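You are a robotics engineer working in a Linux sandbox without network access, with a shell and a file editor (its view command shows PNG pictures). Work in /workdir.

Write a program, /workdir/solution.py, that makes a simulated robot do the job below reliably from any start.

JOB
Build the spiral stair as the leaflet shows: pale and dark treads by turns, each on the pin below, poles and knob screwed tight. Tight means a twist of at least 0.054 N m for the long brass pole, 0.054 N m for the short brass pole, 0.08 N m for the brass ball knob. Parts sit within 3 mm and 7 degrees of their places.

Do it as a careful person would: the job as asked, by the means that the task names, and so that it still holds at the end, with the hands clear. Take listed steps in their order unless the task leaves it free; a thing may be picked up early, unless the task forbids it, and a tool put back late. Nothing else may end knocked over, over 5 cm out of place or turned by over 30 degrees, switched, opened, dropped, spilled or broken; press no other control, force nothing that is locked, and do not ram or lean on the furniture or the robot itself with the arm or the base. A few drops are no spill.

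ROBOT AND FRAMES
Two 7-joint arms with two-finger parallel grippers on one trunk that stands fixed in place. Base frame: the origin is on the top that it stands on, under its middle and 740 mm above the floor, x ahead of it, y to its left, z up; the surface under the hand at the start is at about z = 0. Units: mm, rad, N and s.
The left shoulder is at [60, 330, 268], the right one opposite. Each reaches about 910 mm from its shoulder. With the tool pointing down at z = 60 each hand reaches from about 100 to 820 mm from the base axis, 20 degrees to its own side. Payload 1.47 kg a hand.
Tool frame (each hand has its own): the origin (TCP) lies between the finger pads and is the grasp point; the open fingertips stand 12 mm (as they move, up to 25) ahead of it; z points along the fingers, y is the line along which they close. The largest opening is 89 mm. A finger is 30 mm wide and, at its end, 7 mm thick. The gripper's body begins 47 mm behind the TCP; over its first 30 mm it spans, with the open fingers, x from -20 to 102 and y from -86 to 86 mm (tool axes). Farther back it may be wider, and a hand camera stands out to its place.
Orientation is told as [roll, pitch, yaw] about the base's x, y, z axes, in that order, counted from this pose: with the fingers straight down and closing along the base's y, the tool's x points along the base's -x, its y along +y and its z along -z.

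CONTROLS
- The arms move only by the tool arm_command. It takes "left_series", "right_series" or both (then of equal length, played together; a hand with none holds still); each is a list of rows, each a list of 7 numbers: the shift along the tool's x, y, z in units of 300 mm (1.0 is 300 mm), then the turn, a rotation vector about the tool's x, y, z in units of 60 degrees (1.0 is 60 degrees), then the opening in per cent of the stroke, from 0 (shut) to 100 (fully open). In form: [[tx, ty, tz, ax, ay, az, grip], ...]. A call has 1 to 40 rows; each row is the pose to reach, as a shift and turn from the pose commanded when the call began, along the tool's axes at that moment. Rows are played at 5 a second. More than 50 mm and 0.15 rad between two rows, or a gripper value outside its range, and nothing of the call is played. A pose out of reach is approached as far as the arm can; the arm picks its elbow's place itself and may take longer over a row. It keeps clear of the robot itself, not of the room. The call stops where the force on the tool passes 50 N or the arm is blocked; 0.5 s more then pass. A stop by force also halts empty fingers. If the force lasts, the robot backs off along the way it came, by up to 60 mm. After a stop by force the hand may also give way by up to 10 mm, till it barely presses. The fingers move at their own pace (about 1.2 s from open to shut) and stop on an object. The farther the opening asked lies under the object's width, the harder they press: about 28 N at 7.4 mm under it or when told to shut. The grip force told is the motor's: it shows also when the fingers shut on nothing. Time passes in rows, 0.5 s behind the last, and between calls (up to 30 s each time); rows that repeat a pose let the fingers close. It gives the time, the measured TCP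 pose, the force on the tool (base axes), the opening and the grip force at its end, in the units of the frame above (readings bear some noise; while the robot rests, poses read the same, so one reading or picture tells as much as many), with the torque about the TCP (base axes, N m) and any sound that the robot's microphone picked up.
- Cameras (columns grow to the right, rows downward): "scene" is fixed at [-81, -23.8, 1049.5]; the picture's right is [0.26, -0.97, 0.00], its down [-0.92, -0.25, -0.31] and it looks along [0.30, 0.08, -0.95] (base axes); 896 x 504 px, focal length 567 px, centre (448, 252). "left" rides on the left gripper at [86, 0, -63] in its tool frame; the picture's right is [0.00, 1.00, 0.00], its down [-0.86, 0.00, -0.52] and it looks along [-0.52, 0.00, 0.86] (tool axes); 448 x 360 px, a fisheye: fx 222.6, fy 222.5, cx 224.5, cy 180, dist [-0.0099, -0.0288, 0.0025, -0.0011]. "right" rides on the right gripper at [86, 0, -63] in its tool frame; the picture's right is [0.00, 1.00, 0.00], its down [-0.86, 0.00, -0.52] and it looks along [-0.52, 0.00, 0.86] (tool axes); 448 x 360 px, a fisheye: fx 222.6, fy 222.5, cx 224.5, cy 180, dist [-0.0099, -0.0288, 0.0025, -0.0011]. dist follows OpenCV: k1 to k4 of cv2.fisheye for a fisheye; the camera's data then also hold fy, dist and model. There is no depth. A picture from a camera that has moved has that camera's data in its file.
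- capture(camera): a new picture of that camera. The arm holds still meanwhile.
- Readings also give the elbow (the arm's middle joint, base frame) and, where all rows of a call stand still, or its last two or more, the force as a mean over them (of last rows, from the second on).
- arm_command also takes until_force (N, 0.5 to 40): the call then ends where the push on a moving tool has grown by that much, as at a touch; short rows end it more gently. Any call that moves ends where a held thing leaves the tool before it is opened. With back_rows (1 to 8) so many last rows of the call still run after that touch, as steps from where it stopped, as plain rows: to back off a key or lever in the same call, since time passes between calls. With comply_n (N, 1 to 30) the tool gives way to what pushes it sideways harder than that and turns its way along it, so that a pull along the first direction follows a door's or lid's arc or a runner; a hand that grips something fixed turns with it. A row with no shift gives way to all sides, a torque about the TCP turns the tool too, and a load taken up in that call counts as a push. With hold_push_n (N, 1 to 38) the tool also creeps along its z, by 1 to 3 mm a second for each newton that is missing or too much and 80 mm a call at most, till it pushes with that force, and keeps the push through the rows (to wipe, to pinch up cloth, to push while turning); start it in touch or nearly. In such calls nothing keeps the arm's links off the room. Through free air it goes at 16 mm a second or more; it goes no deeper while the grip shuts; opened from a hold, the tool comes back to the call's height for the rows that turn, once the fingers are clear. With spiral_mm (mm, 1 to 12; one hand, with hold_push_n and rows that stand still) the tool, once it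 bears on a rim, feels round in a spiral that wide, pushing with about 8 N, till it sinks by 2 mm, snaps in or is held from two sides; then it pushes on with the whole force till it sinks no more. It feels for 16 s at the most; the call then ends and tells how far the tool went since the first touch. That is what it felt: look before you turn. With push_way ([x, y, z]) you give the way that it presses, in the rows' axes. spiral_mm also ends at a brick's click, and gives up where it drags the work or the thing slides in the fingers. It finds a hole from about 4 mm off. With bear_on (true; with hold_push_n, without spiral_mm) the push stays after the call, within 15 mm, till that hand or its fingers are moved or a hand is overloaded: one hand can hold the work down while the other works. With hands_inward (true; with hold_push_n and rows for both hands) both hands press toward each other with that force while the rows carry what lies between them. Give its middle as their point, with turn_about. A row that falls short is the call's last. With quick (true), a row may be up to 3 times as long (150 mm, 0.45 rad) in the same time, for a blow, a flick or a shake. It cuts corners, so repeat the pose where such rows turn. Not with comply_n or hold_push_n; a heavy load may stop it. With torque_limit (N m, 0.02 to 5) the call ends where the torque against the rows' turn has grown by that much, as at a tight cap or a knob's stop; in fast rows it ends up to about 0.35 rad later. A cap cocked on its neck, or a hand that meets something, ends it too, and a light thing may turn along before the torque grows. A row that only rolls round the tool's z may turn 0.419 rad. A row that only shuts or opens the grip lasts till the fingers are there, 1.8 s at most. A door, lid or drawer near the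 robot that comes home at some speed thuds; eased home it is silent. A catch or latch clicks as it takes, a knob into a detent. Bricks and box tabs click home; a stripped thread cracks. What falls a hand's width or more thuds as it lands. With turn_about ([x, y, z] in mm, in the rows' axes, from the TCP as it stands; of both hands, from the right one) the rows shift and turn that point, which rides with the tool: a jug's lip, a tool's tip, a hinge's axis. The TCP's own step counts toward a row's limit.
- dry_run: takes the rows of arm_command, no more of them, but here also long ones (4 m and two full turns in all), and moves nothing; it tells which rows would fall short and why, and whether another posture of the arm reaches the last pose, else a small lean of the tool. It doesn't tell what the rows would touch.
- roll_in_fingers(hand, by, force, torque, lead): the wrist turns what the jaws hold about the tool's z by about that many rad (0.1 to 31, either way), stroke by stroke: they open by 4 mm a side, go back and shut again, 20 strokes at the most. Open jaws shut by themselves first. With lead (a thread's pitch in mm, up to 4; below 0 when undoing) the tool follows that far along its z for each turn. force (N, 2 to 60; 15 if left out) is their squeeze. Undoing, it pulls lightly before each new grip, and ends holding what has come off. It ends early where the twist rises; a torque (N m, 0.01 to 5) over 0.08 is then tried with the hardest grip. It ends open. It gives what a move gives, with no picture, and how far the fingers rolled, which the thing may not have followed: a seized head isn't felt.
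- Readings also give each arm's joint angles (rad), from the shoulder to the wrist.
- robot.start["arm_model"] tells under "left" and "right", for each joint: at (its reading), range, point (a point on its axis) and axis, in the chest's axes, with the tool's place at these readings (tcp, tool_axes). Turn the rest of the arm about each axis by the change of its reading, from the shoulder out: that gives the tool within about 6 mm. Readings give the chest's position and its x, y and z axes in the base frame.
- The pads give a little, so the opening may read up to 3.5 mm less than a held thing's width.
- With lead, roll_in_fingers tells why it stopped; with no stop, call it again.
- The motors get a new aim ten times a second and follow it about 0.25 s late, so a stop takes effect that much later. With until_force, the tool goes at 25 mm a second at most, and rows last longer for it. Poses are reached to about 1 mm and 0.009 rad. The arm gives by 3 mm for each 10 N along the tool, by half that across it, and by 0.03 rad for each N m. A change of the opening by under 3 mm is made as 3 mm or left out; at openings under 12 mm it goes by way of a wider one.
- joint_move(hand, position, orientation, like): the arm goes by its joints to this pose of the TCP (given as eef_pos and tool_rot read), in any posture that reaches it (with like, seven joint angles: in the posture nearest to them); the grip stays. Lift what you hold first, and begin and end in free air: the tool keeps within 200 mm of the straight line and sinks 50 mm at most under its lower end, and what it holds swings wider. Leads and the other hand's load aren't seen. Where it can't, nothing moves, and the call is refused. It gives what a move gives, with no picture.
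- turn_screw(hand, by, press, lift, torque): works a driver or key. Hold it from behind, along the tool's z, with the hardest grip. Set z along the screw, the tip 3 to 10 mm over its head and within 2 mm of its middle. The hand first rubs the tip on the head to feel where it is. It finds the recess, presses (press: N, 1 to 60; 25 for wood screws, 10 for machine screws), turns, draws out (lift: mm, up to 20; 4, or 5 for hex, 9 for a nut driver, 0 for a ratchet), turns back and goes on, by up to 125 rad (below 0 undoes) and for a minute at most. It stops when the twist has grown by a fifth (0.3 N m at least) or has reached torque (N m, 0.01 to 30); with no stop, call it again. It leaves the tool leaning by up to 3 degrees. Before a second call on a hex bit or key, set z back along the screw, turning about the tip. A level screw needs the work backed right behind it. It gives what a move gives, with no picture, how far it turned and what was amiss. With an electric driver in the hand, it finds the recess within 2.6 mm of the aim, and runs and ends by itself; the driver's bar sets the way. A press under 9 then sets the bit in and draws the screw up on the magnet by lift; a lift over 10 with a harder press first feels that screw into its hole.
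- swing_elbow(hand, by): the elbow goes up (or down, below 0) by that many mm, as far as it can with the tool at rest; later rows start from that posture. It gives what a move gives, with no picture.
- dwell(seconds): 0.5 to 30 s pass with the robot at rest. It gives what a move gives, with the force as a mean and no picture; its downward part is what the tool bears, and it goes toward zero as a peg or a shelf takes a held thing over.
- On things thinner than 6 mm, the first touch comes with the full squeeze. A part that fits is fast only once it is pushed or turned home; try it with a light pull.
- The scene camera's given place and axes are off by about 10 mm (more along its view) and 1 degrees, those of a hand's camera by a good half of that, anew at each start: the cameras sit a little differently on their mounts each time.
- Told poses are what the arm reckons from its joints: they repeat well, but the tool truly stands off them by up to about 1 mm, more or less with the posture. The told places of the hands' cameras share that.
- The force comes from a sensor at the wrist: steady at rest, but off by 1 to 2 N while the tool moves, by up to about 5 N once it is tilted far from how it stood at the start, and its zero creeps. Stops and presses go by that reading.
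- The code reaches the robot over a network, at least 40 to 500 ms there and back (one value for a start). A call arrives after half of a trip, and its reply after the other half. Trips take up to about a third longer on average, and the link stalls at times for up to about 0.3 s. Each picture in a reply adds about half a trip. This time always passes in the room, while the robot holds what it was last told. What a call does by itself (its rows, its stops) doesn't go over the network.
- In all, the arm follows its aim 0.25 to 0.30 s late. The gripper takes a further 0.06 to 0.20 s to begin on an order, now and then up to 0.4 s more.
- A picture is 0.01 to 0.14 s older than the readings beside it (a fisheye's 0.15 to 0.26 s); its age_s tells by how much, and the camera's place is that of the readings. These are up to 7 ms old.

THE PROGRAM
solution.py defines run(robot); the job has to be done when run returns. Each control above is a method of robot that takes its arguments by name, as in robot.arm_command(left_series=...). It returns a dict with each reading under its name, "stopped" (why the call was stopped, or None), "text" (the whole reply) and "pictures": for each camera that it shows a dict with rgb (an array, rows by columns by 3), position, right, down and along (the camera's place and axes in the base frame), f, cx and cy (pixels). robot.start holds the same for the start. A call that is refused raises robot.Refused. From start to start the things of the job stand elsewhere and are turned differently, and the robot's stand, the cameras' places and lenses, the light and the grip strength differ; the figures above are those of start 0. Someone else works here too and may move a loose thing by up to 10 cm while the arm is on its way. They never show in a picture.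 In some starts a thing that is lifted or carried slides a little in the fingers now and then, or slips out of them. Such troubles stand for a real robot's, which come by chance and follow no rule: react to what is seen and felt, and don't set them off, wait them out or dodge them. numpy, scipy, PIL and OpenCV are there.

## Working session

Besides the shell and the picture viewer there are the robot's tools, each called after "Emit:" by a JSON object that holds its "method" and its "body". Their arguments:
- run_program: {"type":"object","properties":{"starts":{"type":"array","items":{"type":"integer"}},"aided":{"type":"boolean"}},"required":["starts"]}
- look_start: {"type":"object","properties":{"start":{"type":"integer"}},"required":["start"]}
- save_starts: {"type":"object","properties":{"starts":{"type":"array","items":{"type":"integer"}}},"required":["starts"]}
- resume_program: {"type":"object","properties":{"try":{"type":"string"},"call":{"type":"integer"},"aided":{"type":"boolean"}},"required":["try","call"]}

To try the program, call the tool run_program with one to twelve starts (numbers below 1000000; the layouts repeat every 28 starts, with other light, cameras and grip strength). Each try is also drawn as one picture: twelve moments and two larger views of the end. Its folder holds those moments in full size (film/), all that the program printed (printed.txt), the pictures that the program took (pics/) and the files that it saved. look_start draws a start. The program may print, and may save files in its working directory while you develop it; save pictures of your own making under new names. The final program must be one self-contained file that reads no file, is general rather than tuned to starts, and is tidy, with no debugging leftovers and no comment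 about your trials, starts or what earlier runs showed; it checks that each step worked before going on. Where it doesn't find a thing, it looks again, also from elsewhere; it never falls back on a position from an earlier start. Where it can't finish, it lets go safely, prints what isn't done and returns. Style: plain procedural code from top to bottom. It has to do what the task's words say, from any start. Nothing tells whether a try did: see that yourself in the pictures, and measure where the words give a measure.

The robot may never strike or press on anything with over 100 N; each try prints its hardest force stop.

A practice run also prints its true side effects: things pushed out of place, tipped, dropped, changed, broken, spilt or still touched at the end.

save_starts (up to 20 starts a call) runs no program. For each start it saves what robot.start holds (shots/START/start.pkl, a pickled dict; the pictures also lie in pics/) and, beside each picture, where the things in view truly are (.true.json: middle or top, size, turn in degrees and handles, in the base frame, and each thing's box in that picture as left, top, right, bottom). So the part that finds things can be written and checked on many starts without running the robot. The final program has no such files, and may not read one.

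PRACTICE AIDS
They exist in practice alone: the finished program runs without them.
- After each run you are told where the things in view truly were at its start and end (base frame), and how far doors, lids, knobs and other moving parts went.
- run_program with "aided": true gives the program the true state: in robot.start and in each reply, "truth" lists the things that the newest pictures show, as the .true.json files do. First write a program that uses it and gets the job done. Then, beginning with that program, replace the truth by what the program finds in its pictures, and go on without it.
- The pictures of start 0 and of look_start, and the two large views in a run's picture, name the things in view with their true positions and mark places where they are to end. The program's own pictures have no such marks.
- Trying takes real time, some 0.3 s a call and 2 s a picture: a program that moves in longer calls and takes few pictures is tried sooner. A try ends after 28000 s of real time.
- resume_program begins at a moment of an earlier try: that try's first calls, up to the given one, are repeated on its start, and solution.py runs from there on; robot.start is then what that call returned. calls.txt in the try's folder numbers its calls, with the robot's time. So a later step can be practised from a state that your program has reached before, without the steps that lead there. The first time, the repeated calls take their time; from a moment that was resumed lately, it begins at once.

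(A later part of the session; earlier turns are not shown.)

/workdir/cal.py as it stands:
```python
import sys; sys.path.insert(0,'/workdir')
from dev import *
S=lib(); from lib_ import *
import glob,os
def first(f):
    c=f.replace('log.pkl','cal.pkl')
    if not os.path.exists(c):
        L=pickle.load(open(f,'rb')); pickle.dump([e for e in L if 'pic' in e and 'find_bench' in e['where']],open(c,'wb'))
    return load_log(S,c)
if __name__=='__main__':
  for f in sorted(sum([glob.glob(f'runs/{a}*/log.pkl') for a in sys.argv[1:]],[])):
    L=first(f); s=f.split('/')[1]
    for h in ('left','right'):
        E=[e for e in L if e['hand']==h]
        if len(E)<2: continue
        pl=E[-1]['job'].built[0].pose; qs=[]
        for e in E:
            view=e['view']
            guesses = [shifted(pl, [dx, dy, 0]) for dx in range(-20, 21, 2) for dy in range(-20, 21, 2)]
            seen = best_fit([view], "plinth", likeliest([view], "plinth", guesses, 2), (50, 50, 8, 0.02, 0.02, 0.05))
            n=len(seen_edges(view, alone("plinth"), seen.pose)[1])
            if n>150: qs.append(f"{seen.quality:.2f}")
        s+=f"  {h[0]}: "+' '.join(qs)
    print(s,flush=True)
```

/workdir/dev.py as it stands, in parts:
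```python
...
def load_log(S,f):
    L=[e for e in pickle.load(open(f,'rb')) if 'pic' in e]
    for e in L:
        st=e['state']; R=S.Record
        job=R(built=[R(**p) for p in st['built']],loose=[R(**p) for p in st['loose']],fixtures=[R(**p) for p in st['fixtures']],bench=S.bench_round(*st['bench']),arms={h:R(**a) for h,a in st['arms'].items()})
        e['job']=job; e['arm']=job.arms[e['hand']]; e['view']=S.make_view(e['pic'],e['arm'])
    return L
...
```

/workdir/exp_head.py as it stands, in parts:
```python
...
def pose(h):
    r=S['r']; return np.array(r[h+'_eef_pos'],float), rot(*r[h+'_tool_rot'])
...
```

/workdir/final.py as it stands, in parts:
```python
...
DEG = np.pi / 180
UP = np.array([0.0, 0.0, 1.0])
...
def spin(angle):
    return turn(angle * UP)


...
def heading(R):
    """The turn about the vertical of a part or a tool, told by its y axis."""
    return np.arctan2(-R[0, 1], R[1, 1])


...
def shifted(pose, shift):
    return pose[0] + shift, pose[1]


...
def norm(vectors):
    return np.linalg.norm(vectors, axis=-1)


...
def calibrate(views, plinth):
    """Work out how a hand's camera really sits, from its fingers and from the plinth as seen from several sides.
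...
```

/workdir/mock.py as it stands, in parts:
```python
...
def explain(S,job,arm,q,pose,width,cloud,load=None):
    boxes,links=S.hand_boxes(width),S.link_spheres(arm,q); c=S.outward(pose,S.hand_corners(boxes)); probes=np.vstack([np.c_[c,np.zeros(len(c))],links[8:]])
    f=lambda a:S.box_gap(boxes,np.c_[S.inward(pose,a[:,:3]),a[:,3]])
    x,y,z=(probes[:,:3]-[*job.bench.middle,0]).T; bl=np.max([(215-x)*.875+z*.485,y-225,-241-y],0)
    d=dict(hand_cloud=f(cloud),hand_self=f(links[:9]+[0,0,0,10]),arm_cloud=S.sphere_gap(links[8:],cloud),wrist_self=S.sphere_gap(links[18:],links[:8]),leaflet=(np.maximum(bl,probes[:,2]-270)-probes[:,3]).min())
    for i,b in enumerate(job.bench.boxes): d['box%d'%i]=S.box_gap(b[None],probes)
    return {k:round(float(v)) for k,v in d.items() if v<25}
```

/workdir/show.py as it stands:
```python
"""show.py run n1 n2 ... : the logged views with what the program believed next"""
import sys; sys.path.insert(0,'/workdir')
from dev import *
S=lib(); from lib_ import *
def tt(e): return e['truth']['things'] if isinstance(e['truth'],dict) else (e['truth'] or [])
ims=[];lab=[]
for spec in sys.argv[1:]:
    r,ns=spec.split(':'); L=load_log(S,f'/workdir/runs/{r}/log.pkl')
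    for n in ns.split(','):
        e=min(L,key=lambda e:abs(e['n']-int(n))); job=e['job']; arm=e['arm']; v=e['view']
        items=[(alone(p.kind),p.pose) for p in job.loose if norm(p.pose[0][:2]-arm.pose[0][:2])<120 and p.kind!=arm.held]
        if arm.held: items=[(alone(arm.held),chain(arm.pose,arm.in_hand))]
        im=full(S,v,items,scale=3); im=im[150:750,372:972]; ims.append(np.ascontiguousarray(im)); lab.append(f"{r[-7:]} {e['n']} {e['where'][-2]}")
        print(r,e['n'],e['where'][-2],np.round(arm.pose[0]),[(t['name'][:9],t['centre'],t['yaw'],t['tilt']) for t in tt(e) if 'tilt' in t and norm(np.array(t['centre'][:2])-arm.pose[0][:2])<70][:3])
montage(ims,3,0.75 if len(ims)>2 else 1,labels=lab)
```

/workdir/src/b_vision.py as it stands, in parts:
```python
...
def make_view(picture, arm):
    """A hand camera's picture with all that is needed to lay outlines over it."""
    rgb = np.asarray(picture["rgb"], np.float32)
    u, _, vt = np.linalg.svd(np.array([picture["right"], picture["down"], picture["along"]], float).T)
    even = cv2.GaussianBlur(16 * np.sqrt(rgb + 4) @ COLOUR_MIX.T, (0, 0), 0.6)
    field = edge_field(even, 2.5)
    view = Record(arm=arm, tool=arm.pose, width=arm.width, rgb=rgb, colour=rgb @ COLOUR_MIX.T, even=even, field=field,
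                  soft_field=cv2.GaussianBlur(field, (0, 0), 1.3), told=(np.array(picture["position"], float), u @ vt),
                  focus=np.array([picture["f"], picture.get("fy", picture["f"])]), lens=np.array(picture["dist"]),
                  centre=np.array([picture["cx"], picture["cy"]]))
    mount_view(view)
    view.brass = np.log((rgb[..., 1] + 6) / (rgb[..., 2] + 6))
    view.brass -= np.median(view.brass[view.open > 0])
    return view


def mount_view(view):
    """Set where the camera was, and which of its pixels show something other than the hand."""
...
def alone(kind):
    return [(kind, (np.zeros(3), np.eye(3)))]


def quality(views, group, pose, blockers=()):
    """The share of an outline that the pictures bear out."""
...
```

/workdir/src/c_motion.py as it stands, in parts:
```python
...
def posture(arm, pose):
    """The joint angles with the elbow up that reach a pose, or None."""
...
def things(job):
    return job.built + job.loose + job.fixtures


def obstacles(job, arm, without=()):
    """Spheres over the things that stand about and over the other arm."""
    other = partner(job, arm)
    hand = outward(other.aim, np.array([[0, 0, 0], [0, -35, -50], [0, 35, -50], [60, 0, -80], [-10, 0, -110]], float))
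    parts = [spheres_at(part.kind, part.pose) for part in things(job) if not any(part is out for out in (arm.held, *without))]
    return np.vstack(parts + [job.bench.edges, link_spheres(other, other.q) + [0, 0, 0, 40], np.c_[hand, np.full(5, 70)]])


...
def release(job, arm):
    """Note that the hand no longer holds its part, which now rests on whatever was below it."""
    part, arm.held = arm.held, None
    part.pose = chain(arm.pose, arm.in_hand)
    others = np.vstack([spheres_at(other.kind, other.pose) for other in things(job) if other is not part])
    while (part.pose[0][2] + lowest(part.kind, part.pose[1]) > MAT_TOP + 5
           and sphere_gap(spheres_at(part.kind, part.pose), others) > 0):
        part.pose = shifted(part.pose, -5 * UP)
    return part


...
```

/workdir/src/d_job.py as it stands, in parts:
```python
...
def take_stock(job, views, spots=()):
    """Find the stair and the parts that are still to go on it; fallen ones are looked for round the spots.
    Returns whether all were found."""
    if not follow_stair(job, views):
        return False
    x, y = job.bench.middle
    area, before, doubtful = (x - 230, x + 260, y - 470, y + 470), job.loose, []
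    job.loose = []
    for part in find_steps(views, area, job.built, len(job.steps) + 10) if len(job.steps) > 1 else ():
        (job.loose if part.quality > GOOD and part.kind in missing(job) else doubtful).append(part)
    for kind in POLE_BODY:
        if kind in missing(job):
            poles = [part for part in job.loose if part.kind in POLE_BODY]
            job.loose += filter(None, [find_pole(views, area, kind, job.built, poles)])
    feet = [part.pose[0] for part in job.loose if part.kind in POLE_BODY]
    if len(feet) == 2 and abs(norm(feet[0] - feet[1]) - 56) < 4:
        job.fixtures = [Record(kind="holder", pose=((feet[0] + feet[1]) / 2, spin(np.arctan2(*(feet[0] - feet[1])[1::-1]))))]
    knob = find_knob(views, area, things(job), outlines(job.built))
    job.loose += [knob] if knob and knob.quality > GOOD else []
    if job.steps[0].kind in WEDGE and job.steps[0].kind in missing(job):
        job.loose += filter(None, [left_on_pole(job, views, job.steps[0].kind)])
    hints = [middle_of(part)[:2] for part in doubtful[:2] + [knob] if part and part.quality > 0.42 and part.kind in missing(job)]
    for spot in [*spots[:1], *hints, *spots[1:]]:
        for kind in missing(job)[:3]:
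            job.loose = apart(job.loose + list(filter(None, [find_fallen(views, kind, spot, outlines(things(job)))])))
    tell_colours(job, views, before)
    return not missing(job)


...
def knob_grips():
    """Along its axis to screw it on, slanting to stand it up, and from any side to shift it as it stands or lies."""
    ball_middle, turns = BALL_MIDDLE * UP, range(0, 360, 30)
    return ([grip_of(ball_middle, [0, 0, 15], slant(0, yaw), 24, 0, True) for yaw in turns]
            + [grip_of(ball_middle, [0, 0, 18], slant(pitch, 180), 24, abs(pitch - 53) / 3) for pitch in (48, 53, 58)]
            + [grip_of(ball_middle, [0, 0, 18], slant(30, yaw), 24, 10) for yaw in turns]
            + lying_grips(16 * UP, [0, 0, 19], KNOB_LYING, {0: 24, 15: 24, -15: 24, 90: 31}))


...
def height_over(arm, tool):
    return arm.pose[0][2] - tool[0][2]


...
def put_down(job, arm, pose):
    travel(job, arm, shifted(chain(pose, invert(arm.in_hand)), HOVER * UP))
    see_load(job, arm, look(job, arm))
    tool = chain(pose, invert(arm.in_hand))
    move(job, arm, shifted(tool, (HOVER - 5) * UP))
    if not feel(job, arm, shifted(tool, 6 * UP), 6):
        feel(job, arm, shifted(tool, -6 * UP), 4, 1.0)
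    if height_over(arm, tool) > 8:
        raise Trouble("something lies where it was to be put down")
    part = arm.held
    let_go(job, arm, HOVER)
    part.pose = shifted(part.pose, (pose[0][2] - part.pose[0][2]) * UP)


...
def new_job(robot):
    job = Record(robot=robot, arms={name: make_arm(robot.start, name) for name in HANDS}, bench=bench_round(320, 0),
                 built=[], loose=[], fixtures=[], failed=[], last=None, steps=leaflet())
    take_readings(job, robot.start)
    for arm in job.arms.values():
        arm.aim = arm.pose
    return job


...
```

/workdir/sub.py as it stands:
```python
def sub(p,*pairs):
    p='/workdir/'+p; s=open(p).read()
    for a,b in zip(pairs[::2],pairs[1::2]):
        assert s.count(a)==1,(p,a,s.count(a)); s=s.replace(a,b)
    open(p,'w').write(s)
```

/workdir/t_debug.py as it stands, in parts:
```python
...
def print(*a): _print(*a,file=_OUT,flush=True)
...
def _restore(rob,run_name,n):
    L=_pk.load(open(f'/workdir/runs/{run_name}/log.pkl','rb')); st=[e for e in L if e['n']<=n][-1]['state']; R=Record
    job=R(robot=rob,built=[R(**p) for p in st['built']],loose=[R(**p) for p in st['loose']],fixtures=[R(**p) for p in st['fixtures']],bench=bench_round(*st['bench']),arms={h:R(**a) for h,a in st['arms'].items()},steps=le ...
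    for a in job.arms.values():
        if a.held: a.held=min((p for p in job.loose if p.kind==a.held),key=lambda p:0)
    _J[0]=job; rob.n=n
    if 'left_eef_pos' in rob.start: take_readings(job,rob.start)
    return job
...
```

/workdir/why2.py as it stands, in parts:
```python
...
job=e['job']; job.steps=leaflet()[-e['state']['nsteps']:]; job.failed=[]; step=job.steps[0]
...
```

```bash
cd /workdir; python show.py 038_start116:171,175 038_start113:443,452 038_start119:397,407 | cut -c1-330
```

```text
038_start116 170 pick_up [488. 255. 113.] [('dark waln', [514.0, 222.0, 42.0], -62.0, 0)]
038_start116 179 tour [488. 275. 169.] [('dark waln', [514.0, 222.0, 42.0], -62.0, 0)]
038_start113 441 pick_up [ 230. -376.  122.] [('pale mapl', [256.0, -372.0, 42.0], -15.0, 0)]
038_start113 456 tour [ 241. -449.  168.] [('pale mapl', [270.0, -442.0, 42.0], -17.0, 0)]
038_start119 396 pick_up [338. 254. 132.] [('dark waln', [389.0, 266.0, 42.0], -179.0, 0)]
038_start119 410 tour [343. 339. 169.] []
```

View /tmp/v.png

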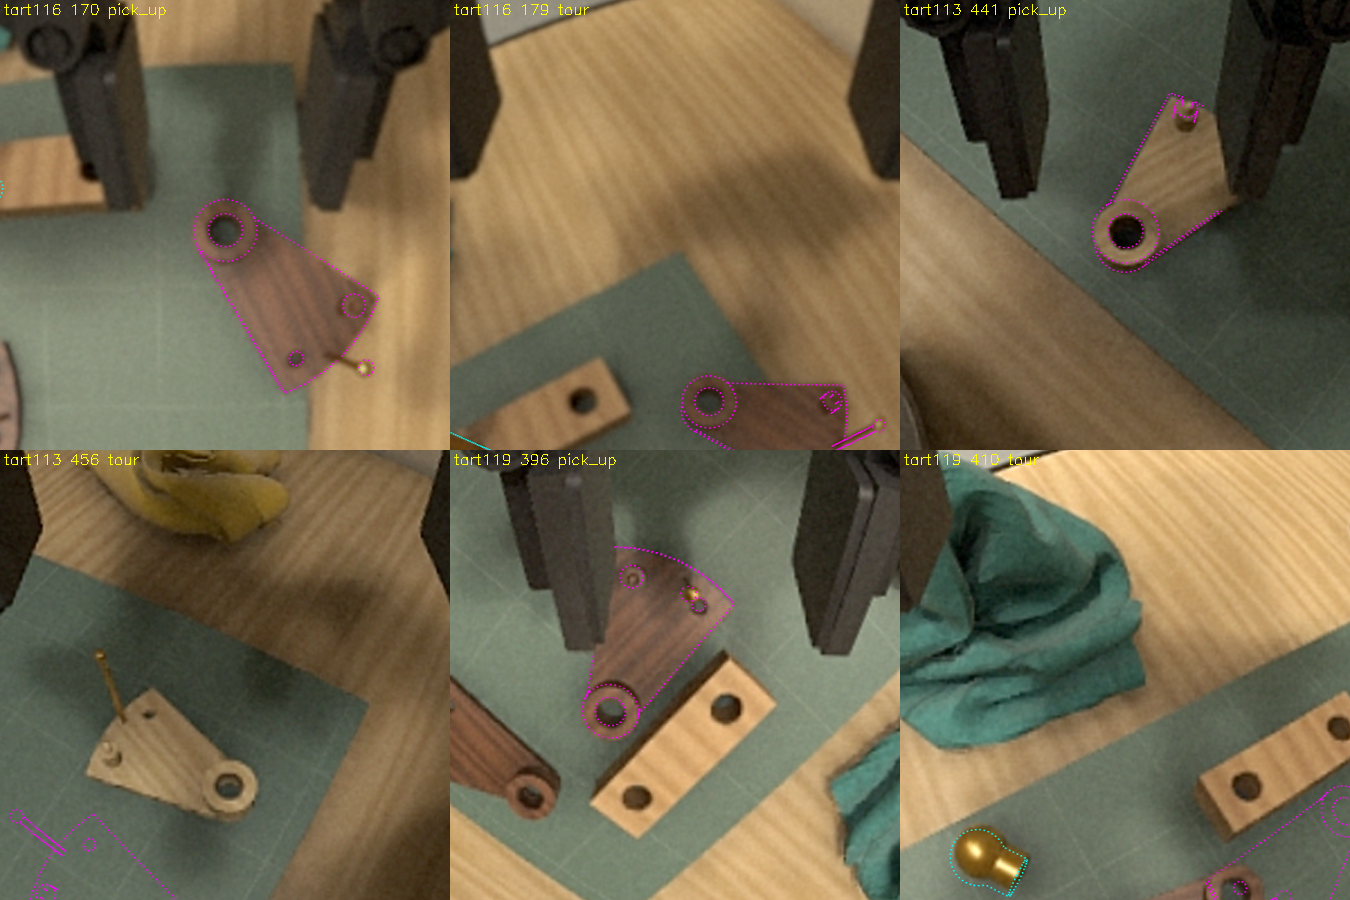

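```bash
cd /workdir; python - <<'E'
from sub import sub
sub('src/b_vision.py','''            mount_view(view)
    return pose
''','''            mount_view(view)
    quarters = [(pose[0], spin(a * DEG) @ pose[1]) for a in range(0, 360, 90)]   # only its pin tells them apart
    return max(quarters, key=lambda quarter: quality(views, alone("plinth"), quarter))
''')
sub('src/c_motion.py','job.built + job.loose + job.fixtures','job.built + job.loose + job.fixtures + job.blocked')
sub('src/d_job.py','''    job.loose = []
''','''    job.loose, job.blocked = [], []
''','''    if height_over(arm, tool) > 8:
''','''    if height_over(arm, tool) > 8:
        job.blocked.append(Record(kind=arm.held.kind, pose=shifted(pose, -10 * UP)))
''','fixtures=[], failed=[]','fixtures=[], blocked=[], failed=[]',
'''KNOB_LYING, {0: 24, 15: 24, -15: 24, 90: 31}))''','''KNOB_LYING, {0: 24, 15: 24, -15: 24, 40: 31, -40: 31, 65: 33, -65: 33, 90: 31}))''')
E
sed -i 's/failed=\[\],last=None)/failed=[],blocked=[],last=None)/' t_debug.py; sed -i "s/job=R(built=/job=R(blocked=[],failed=[],built=/" dev.py; sed -n 1,80p src/b2_fallen.py; sed -n 378,460p src/b_vision.py; cat why2.py
```

```text
# ---------------------------------------------------------------- finding a part that has fallen

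VOXEL = 3.0
VOLUME = (46, 100, 100)   # cells along z, y and x


def directions(count):
    """Unit vectors spread evenly from straight up to straight down."""
    z, angle = np.linspace(1, -1, count), np.arange(count) * np.pi * (3 - np.sqrt(5))
    return np.c_[np.sqrt(1 - z * z) * np.cos(angle), np.sqrt(1 - z * z) * np.sin(angle), z]


WAYS = directions(70)[:35]


def evidence(views, corner, known):
    """For each cell of a volume and each of WAYS: how well the pictures show an edge there that runs that way
    and belongs to no known part."""
    cells = corner + VOXEL * np.indices(VOLUME).reshape(3, -1).T[:, ::-1]
    total, count = np.zeros((len(WAYS), len(cells)), np.float32), np.full(len(cells), 0.7, np.float32)
    for view in views:
        field = edge_field(view.even, 4.0) * view.open[..., None]
        for kind, pose in known:
            for u, v in np.round(seen_edges(view, alone(kind), pose)[1]).astype(int):
                field[v - 2:v + 3, u - 2:u + 3] = 0
        waves = [(np.cos(a), np.sin(a)) for a in np.arange(12) * 30 * DEG]
        maps = np.array([cv2.GaussianBlur(cv2.dilate(np.clip(-field @ wave, 0, 1) ** 2, np.ones((4, 4))), (0, 0), 1.2)
                         for wave in waves])
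        uv = project(view, cells)
        seen = np.flatnonzero(in_sight(view, uv.reshape(-1, VOLUME[2], 2)))
        u, v = np.ceil(uv[seen]).astype(int).T
        rates = np.array([project(view, cells[seen] + e) - uv[seen] for e in np.eye(3)], np.float32).T
        for layer, way in zip(total, WAYS.astype(np.float32)):
            along = rates @ way
            layer[seen] += maps[np.round(np.arctan2(along[1], along[0]) / (15 * DEG)).astype(int) % 12, v, u]
        count[seen] += 1
    return (255 * total / count).astype(np.uint16)


def squared_up(pose):
    """The same pose of a round part, with its x axis pointing as far down as it can."""
    axis = pose[1][:, 2]
    return pose[0], spin(np.arctan2(axis[1], axis[0])) @ turn([0, lean(pose[1]), 0])


def find_fallen(views, kind, spot, known):
    """A part within 100 mm of a spot, however it lies, or None."""
    corner = np.array([*(spot - VOXEL * np.array(VOLUME[1:]) / 2), 0])
    volume = evidence(best_views(views, np.array([*spot, 30]), 5), corner, known)
    strides, span, found = np.array([1, VOLUME[2], VOLUME[1] * VOLUME[2]]), 15 * VOLUME[1] * VOLUME[2], []
    for up in (directions(280) if kind in WEDGE else
               [turn([0, -a * DEG, 0])[:, 2] for a in range(0 if kind == "knob" else 54, 121, 6)]):
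        eye = 1e4 * (up + 0.2 * upright(up)[0])
        points, ways = outline(SHAPES[kind], eye, 2.0)
        low = (points @ up).min()
        keep = np.flatnonzero(~hidden(SHAPES[kind], points, eye, -0.12) & (points @ up < low + 85))
        keep = keep[np.linspace(0, len(keep) - 1, 60).astype(int)]
        for R in [spin(a) @ upright(up) for a in np.arange(0, 360, 12 if kind in WEDGE else 5) * DEG]:
            turned = points[keep] @ R.T
            least = np.array([*turned[:, :2].min(0), low])
            steps = np.round((turned - least) / VOXEL).astype(int)
            scores = np.zeros(span, np.uint16)
            for layer, offset in zip(abs(ways[keep] @ R.T @ WAYS.T).argmax(1), steps @ strides):
                scores += volume[layer, offset:offset + span]
            scores = scores.reshape(-1, *VOLUME[1:])[:, :VOLUME[1] - steps[:, 1].max(), :VOLUME[2] - steps[:, 0].max()]
            best = np.unravel_index(scores.argmax(), scores.shape)
            found.append((int(scores[best]), corner + VOXEL * np.array(best[::-1]) - least, R))
    guesses = []
    for _, p, R in sorted(found, key=lambda entry: -entry[0])[:400]:
        if len(guesses) < 16 and not any(at_pose((p, R), guess, 8, 0.3) for guess in guesses):
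            guesses.append((p, R))
    parts = [best_fit(best_views(views, guess[0], 4), kind, [guess], (20, 20, 20, 0.3, 0.3, 0.3), known) for guess in guesses]
    part = max((part for part in parts if part.quality > GOOD and (kind not in POLE_BODY or is_brass(views, part))),
               key=lambda part: part.quality, default=None)
    if part and kind == "knob":
        part = knob_at(best_views(views, part.pose[0], 4), outward(part.pose, BALL_MIDDLE * UP), known)
    if part and kind in POLE_BODY:
        ends = [part.pose, chain(part.pose, ((POLE_BODY[kind] + STUD) * UP, turn([np.pi, 0, 0])))]
        guesses = [chain(pose, (slide * UP, np.eye(3))) for pose in ends for slide in range(-9, 10, 3)]
        part = best_fit(best_views(views, part.pose[0], 4), kind, guesses, (3, 3, 3, 0.05, 0.05, 0.05), known)


LEANS = [np.eye(3)] + [turn(np.array([*polar(size * DEG, way), 0])) for size in (9, 17) for way in range(0, 360, 60)]


def step_at(views, top, kinds, blockers):
    """The tread or landing whose hub's top is about here."""
    near, found = best_views(views, top), []
    for kind in kinds if near else ():
        guesses = [(top - RISE * tip[:, 2], tip @ spin(a)) for a in np.arange(0, 360, 4) * DEG for tip in LEANS]
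        found.append(best_fit(near, kind, likeliest(near, kind, guesses, 2), LOOSE, blockers))
    return max(found, key=lambda part: part.quality + 0.1 * (part.kind == "landing"), default=None)   # it has a tread's edges too


def brightness(views, part):
    """How light a step's plate is against the rest of the pictures."""
    spots = outward(part.pose, np.array([[*polar(r, a), 6] for r in (24, 32, 40, 48) for a in (2, 10, 18, 26)]))
    values = []
    for view in best_views(views, spots.mean(0)):
        uv = project(view, spots)
        seen = in_sight(view, uv)
        if seen.any():
            values.append(np.median(sample(view.rgb, uv[None])[0, seen, 1]) / np.median(view.rgb[view.open > 0, 1]))
    return np.median(values) if values else np.nan


def find_steps(views, area, built, count):
    """What looks like an upright tread or landing in an area, the likeliest first."""
    layers = {z: plan(views, area, z, [6.4, 12]) for z in RISE + np.array([0, MAT_TOP / 2, MAT_TOP])}
    found = []
    for xy in peaks(np.max(list(layers.values()), 0), area, count):
        cell = int(round((xy[1] - area[2]) / CELL)), int(round((xy[0] - area[0]) / CELL))
        top = np.array([*xy, max(layers, key=lambda z: layers[z][cell])])
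        if all(norm(xy - part.pose[0][:2]) > 20 for part in built + [part for part in found if part.quality > GOOD]):
            found += filter(None, [step_at(views, top, ("tread", "landing"), outlines(built))])
    return apart(sorted(found, key=lambda part: -part.quality))


def knob_at(views, spot, blockers=()):
    """The knob, standing or lying, that is about here."""
    floor = FLOORS[abs(FLOORS + 12 - spot[2]).argmin()]
    turns = [np.eye(3)] + [spin(a) @ KNOB_LYING for a in np.arange(0, 360, 20) * DEG]
    guesses = [(np.array([*(spot - along * R[:, 2])[:2], floor - lowest("knob", R)]), R)
               for R in turns for along in (12, BALL_MIDDLE)]
    return best_fit(views, "knob", guesses, (8, 8, 0.1, 0.002, 0.002, 0.3), blockers)


def find_knob(views, area, known, blockers):
    found = []
    for z in FLOORS[:2] + 12:
        for xy in peaks(plan(views, area, z) + plan(views, area, z, [12]), area, 5):
            spot = np.array([*xy, z])
            near = best_views(views, spot)
            if near and all(sphere_gap(spheres_at(part.kind, part.pose), np.array([[*spot, 0]])) > 3 for part in known):
                found.append(knob_at(near, spot, blockers))
    return max(found, key=lambda part: part.quality, default=None)


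def is_brass(views, pole):
    """Whether there is brass all along a supposed pole, which looks duller the more it is seen end on."""
    axis = outward(pole.pose, np.linspace(25, POLE_BODY[pole.kind] - 5, 10)[:, None] * UP)
    total = np.zeros(len(axis))
    for view in best_views(views, axis[5], 4):
        uv = project(view, axis)
        least = 0.25 + 0.4 * norm(np.cross(axis - view.eye, pole.pose[1][:, 2])) / norm(axis - view.eye)
        total += in_sight(view, uv) * (sample(cv2.dilate(cv2.blur(view.brass, (3, 3)), np.ones((3, 3))), uv[None])[0] - least)
    return (total > 0).mean() > 0.85


def find_pole(views, area, kind, built, poles):
    """A pole that stands upright on the mat or on the plinth, other than these."""
    found = []
    for xy in peaks(np.min([plan(views, area, z) for z in (45, 65, 85)], 0), area, 10):
        near = best_views(views, np.array([*xy, 80]), 4)
        floor = MAT_TOP + SLAB_TOP * (abs(inward(built[0].pose, np.array([*xy, MAT_TOP]))).max() < 80)
        if near and all(norm(xy - part.pose[0][:2]) > 30 for part in built + poles):
            guesses = [(np.array([*(xy + shift), floor]), np.eye(3)) for shift in ((0, 0), (4, 0), (-4, 0), (0, 4), (0, -4))]
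            found.append(best_fit(near, kind, guesses, (8, 8, 0.3, 0.005, 0.005, 0.001), outlines(built + poles)))
    return max((pole for pole in found if pole.quality > 0.3 and is_brass(views, pole)),
               key=lambda pole: pole.quality, default=None)
import sys; sys.path.insert(0,'/workdir')
from dev import *
import mock
S=lib(); from lib_ import *
L=load_log(S,f'/workdir/runs/{sys.argv[1]}/log.pkl'); e=[e for e in L if e['n']<=int(sys.argv[2])][-1]
job=e['job']; job.steps=leaflet()[-e['state']['nsteps']:]; job.failed=[]; step=job.steps[0]
print(step.name,job.bench.middle,[(p.kind,np.round(p.pose[0]).tolist()) for p in job.loose+job.fixtures])
part=[p for p in job.loose if p.kind==step.kind and (p.kind!='tread' or p.pale==step.pale)][0]
print(np.round(part.pose[0],1),round(heading(part.pose[1])/DEG),round(lean(part.pose[1])/DEG),np.round(part.pose[1][:,2],2))
best=[]
for arm in job.arms.values():
    cl=clouds_for(job,arm,part)
    for g in GRIPS[part.kind]:
        tool=chain(part.pose,g.pose); gap=room(job,arm,tool,g,75,cl[0])
        if gap>-50: best.append((round(float(gap),1),arm.name,g.width,round(heading(tool[1])/DEG),round(180-lean(tool[1])/DEG),posture(arm,tool) is not None and mock.explain(S,job,arm,posture(arm,tool),tool,40,cl[0]),bool(find_route(*imagine(job,arm,rest_pose(job,arm)),shifted(tool,75*UP)))))
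for b in sorted(best,key=lambda b:-b[0])[:10]: print(b)
try: print(choose(job,step)[1][0].grip.width)
except Trouble as t: print(t)
print([t for t in e['truth'] if 'tread' in t['name'] and t['centre'][0]<220])
if len(sys.argv)>3:
    arm=job.arms[sys.argv[3]]; print(np.round(arm.limits.T,2)); cl=clouds_for(job,arm,part)
    for g in GRIPS[part.kind]:
        tool=chain(part.pose,g.pose)
        if tool[1][2,2]<-.5 and (tool[0]-250*tool[1][:,2])[0]>190:
            qs=[posture(arm,shifted(tool,75*UP)),posture(arm,tool)]
            print(round(heading(tool[1])/DEG),round(180-lean(tool[1])/DEG),g.width,[None if q is None else np.round(q,2).tolist() for q in qs], qs[1] is not None and mock.explain(S,job,arm,qs[1],tool,40,cl[0]))
```

```bash
cd /workdir; python - <<'E'
from sub import sub
sub('src/c_motion.py','job.built + job.loose + job.fixtures + job.blocked','job.built + job.loose + job.fixtures')
sub('src/d_job.py','pose=shifted(pose, -10 * UP)))','pose=pose))',
'''for other in things(job) if other is not part])
    spots''','''for other in things(job) + job.blocked if other is not part])
    spots''')
E
cat > /tmp/q1.py <<'E'
import sys; sys.path.insert(0,'/workdir')
from cal import *
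import mock
np.set_printoptions(suppress=True,linewidth=200,precision=2)
L=load_log(S,'runs/038_start116/log.pkl'); e=[e for e in L if e['n']==170][0]; job=e['job']; arm=e['arm']
part=min(job.loose,key=lambda p:norm(p.pose[0]-[487,239,8])); cl=obstacles(job,arm,[part])
for dz in (0,-50,-66,-75):
    tool=shifted(arm.aim,dz*UP); print(tool[0],mock.explain(S,job,arm,posture(arm,tool),tool,40,cl))
print([ (t['name'],t['centre']) for t in e['truth'] if 'leaflet' in t['name']], job.bench.middle)
for f in sorted(glob.glob('runs/038*/log.pkl')):
    L=first(f); out=''
    for h in ('left','right'):
        E=[e for e in L if e['hand']==h]; arm=Record(name=h,mount=np.zeros(6))
        for e in E: e['view'].arm=arm; mount_view(e['view'])
        V=[e['view'] for e in E]; p=calibrate(V,E[-1]['job'].built[0].pose)
        out+=f" {h} {heading(p[1])/DEG:.1f} "+str(np.array([quality(V,alone('plinth'),(p[0],spin(a*DEG)@p[1])) for a in (0,90,180,270)]))
    print(f[5:17],out,flush=True)
E
OMP_NUM_THREADS=1 python /tmp/q1.py
```

```text
[487.72 254.39 112.72] {}
[487.72 254.39  62.72] {'hand_cloud': 15}
[487.72 254.39  46.72] {'hand_cloud': 5, 'box0': 20, 'box1': 10}
[487.72 254.39  37.72] {'hand_cloud': 4, 'box0': 11, 'box1': 1}
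[] [324.96 -78.11]
038_start105  left 0.0 [0.78 0.75 0.74 0.72] right 0.1 [0.83 0.77 0.77 0.78]
038_start112  left -0.0 [0.76 0.72 0.71 0.7 ] right 0.3 [0.78 0.73 0.73 0.74]
038_start113  left -0.0 [0.73 0.7  0.69 0.68] right 0.3 [0.75 0.68 0.68 0.7 ]
038_start114  left 0.3 [0.75 0.73 0.72 0.7 ] right 0.3 [0.8  0.74 0.74 0.75]
038_start115  left 0.2 [0.73 0.7  0.69 0.68] right 0.2 [0.81 0.75 0.75 0.77]
038_start116  left 0.1 [0.7  0.68 0.67 0.65] right 0.1 [0.78 0.72 0.72 0.74]
038_start117  left -0.3 [0.77 0.74 0.73 0.72] right 0.2 [0.77 0.7  0.71 0.73]
038_start118  left -0.2 [0.77 0.73 0.73 0.71] right 0.1 [0.77 0.72 0.72 0.73]
038_start119  left -0.1 [0.77 0.74 0.73 0.71] right -0.0 [0.8  0.74 0.75 0.75]
038_start120  left -0.3 [0.81 0.79 0.78 0.76] right 0.1 [0.8  0.74 0.74 0.76]
038_start121  left 0.1 [0.72 0.69 0.68 0.66] right 0.2 [0.81 0.75 0.75 0.77]
038_start122  left 0.1 [0.75 0.71 0.71 0.7 ] right 0.1 [0.78 0.73 0.74 0.74]
```

```bash
cd /workdir && wc -l src/*.py && cat build.sh
```

```text
  190 src/a_shapes.py
   82 src/b2_fallen.py
  457 src/b_vision.py
  328 src/c_motion.py
  756 src/d_job.py
 1813 total
#!/bin/bash
cd /workdir; (for f in a_shapes b_vision b2_fallen c_motion d_job; do cat src/$f.py; echo; echo; done) | python -c "
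import sys,re; print(re.sub(r'\n{4,}','\n\n\n',sys.stdin.read()).rstrip())" > final.py
if [ "$1" = final ]; then cp final.py solution.py; else cat final.py t_debug.py $1 > solution.py; fi; python -m pyflakes solution.py 2>/dev/null; python -c "import ast;ast.parse(open('solution.py').read())"
```

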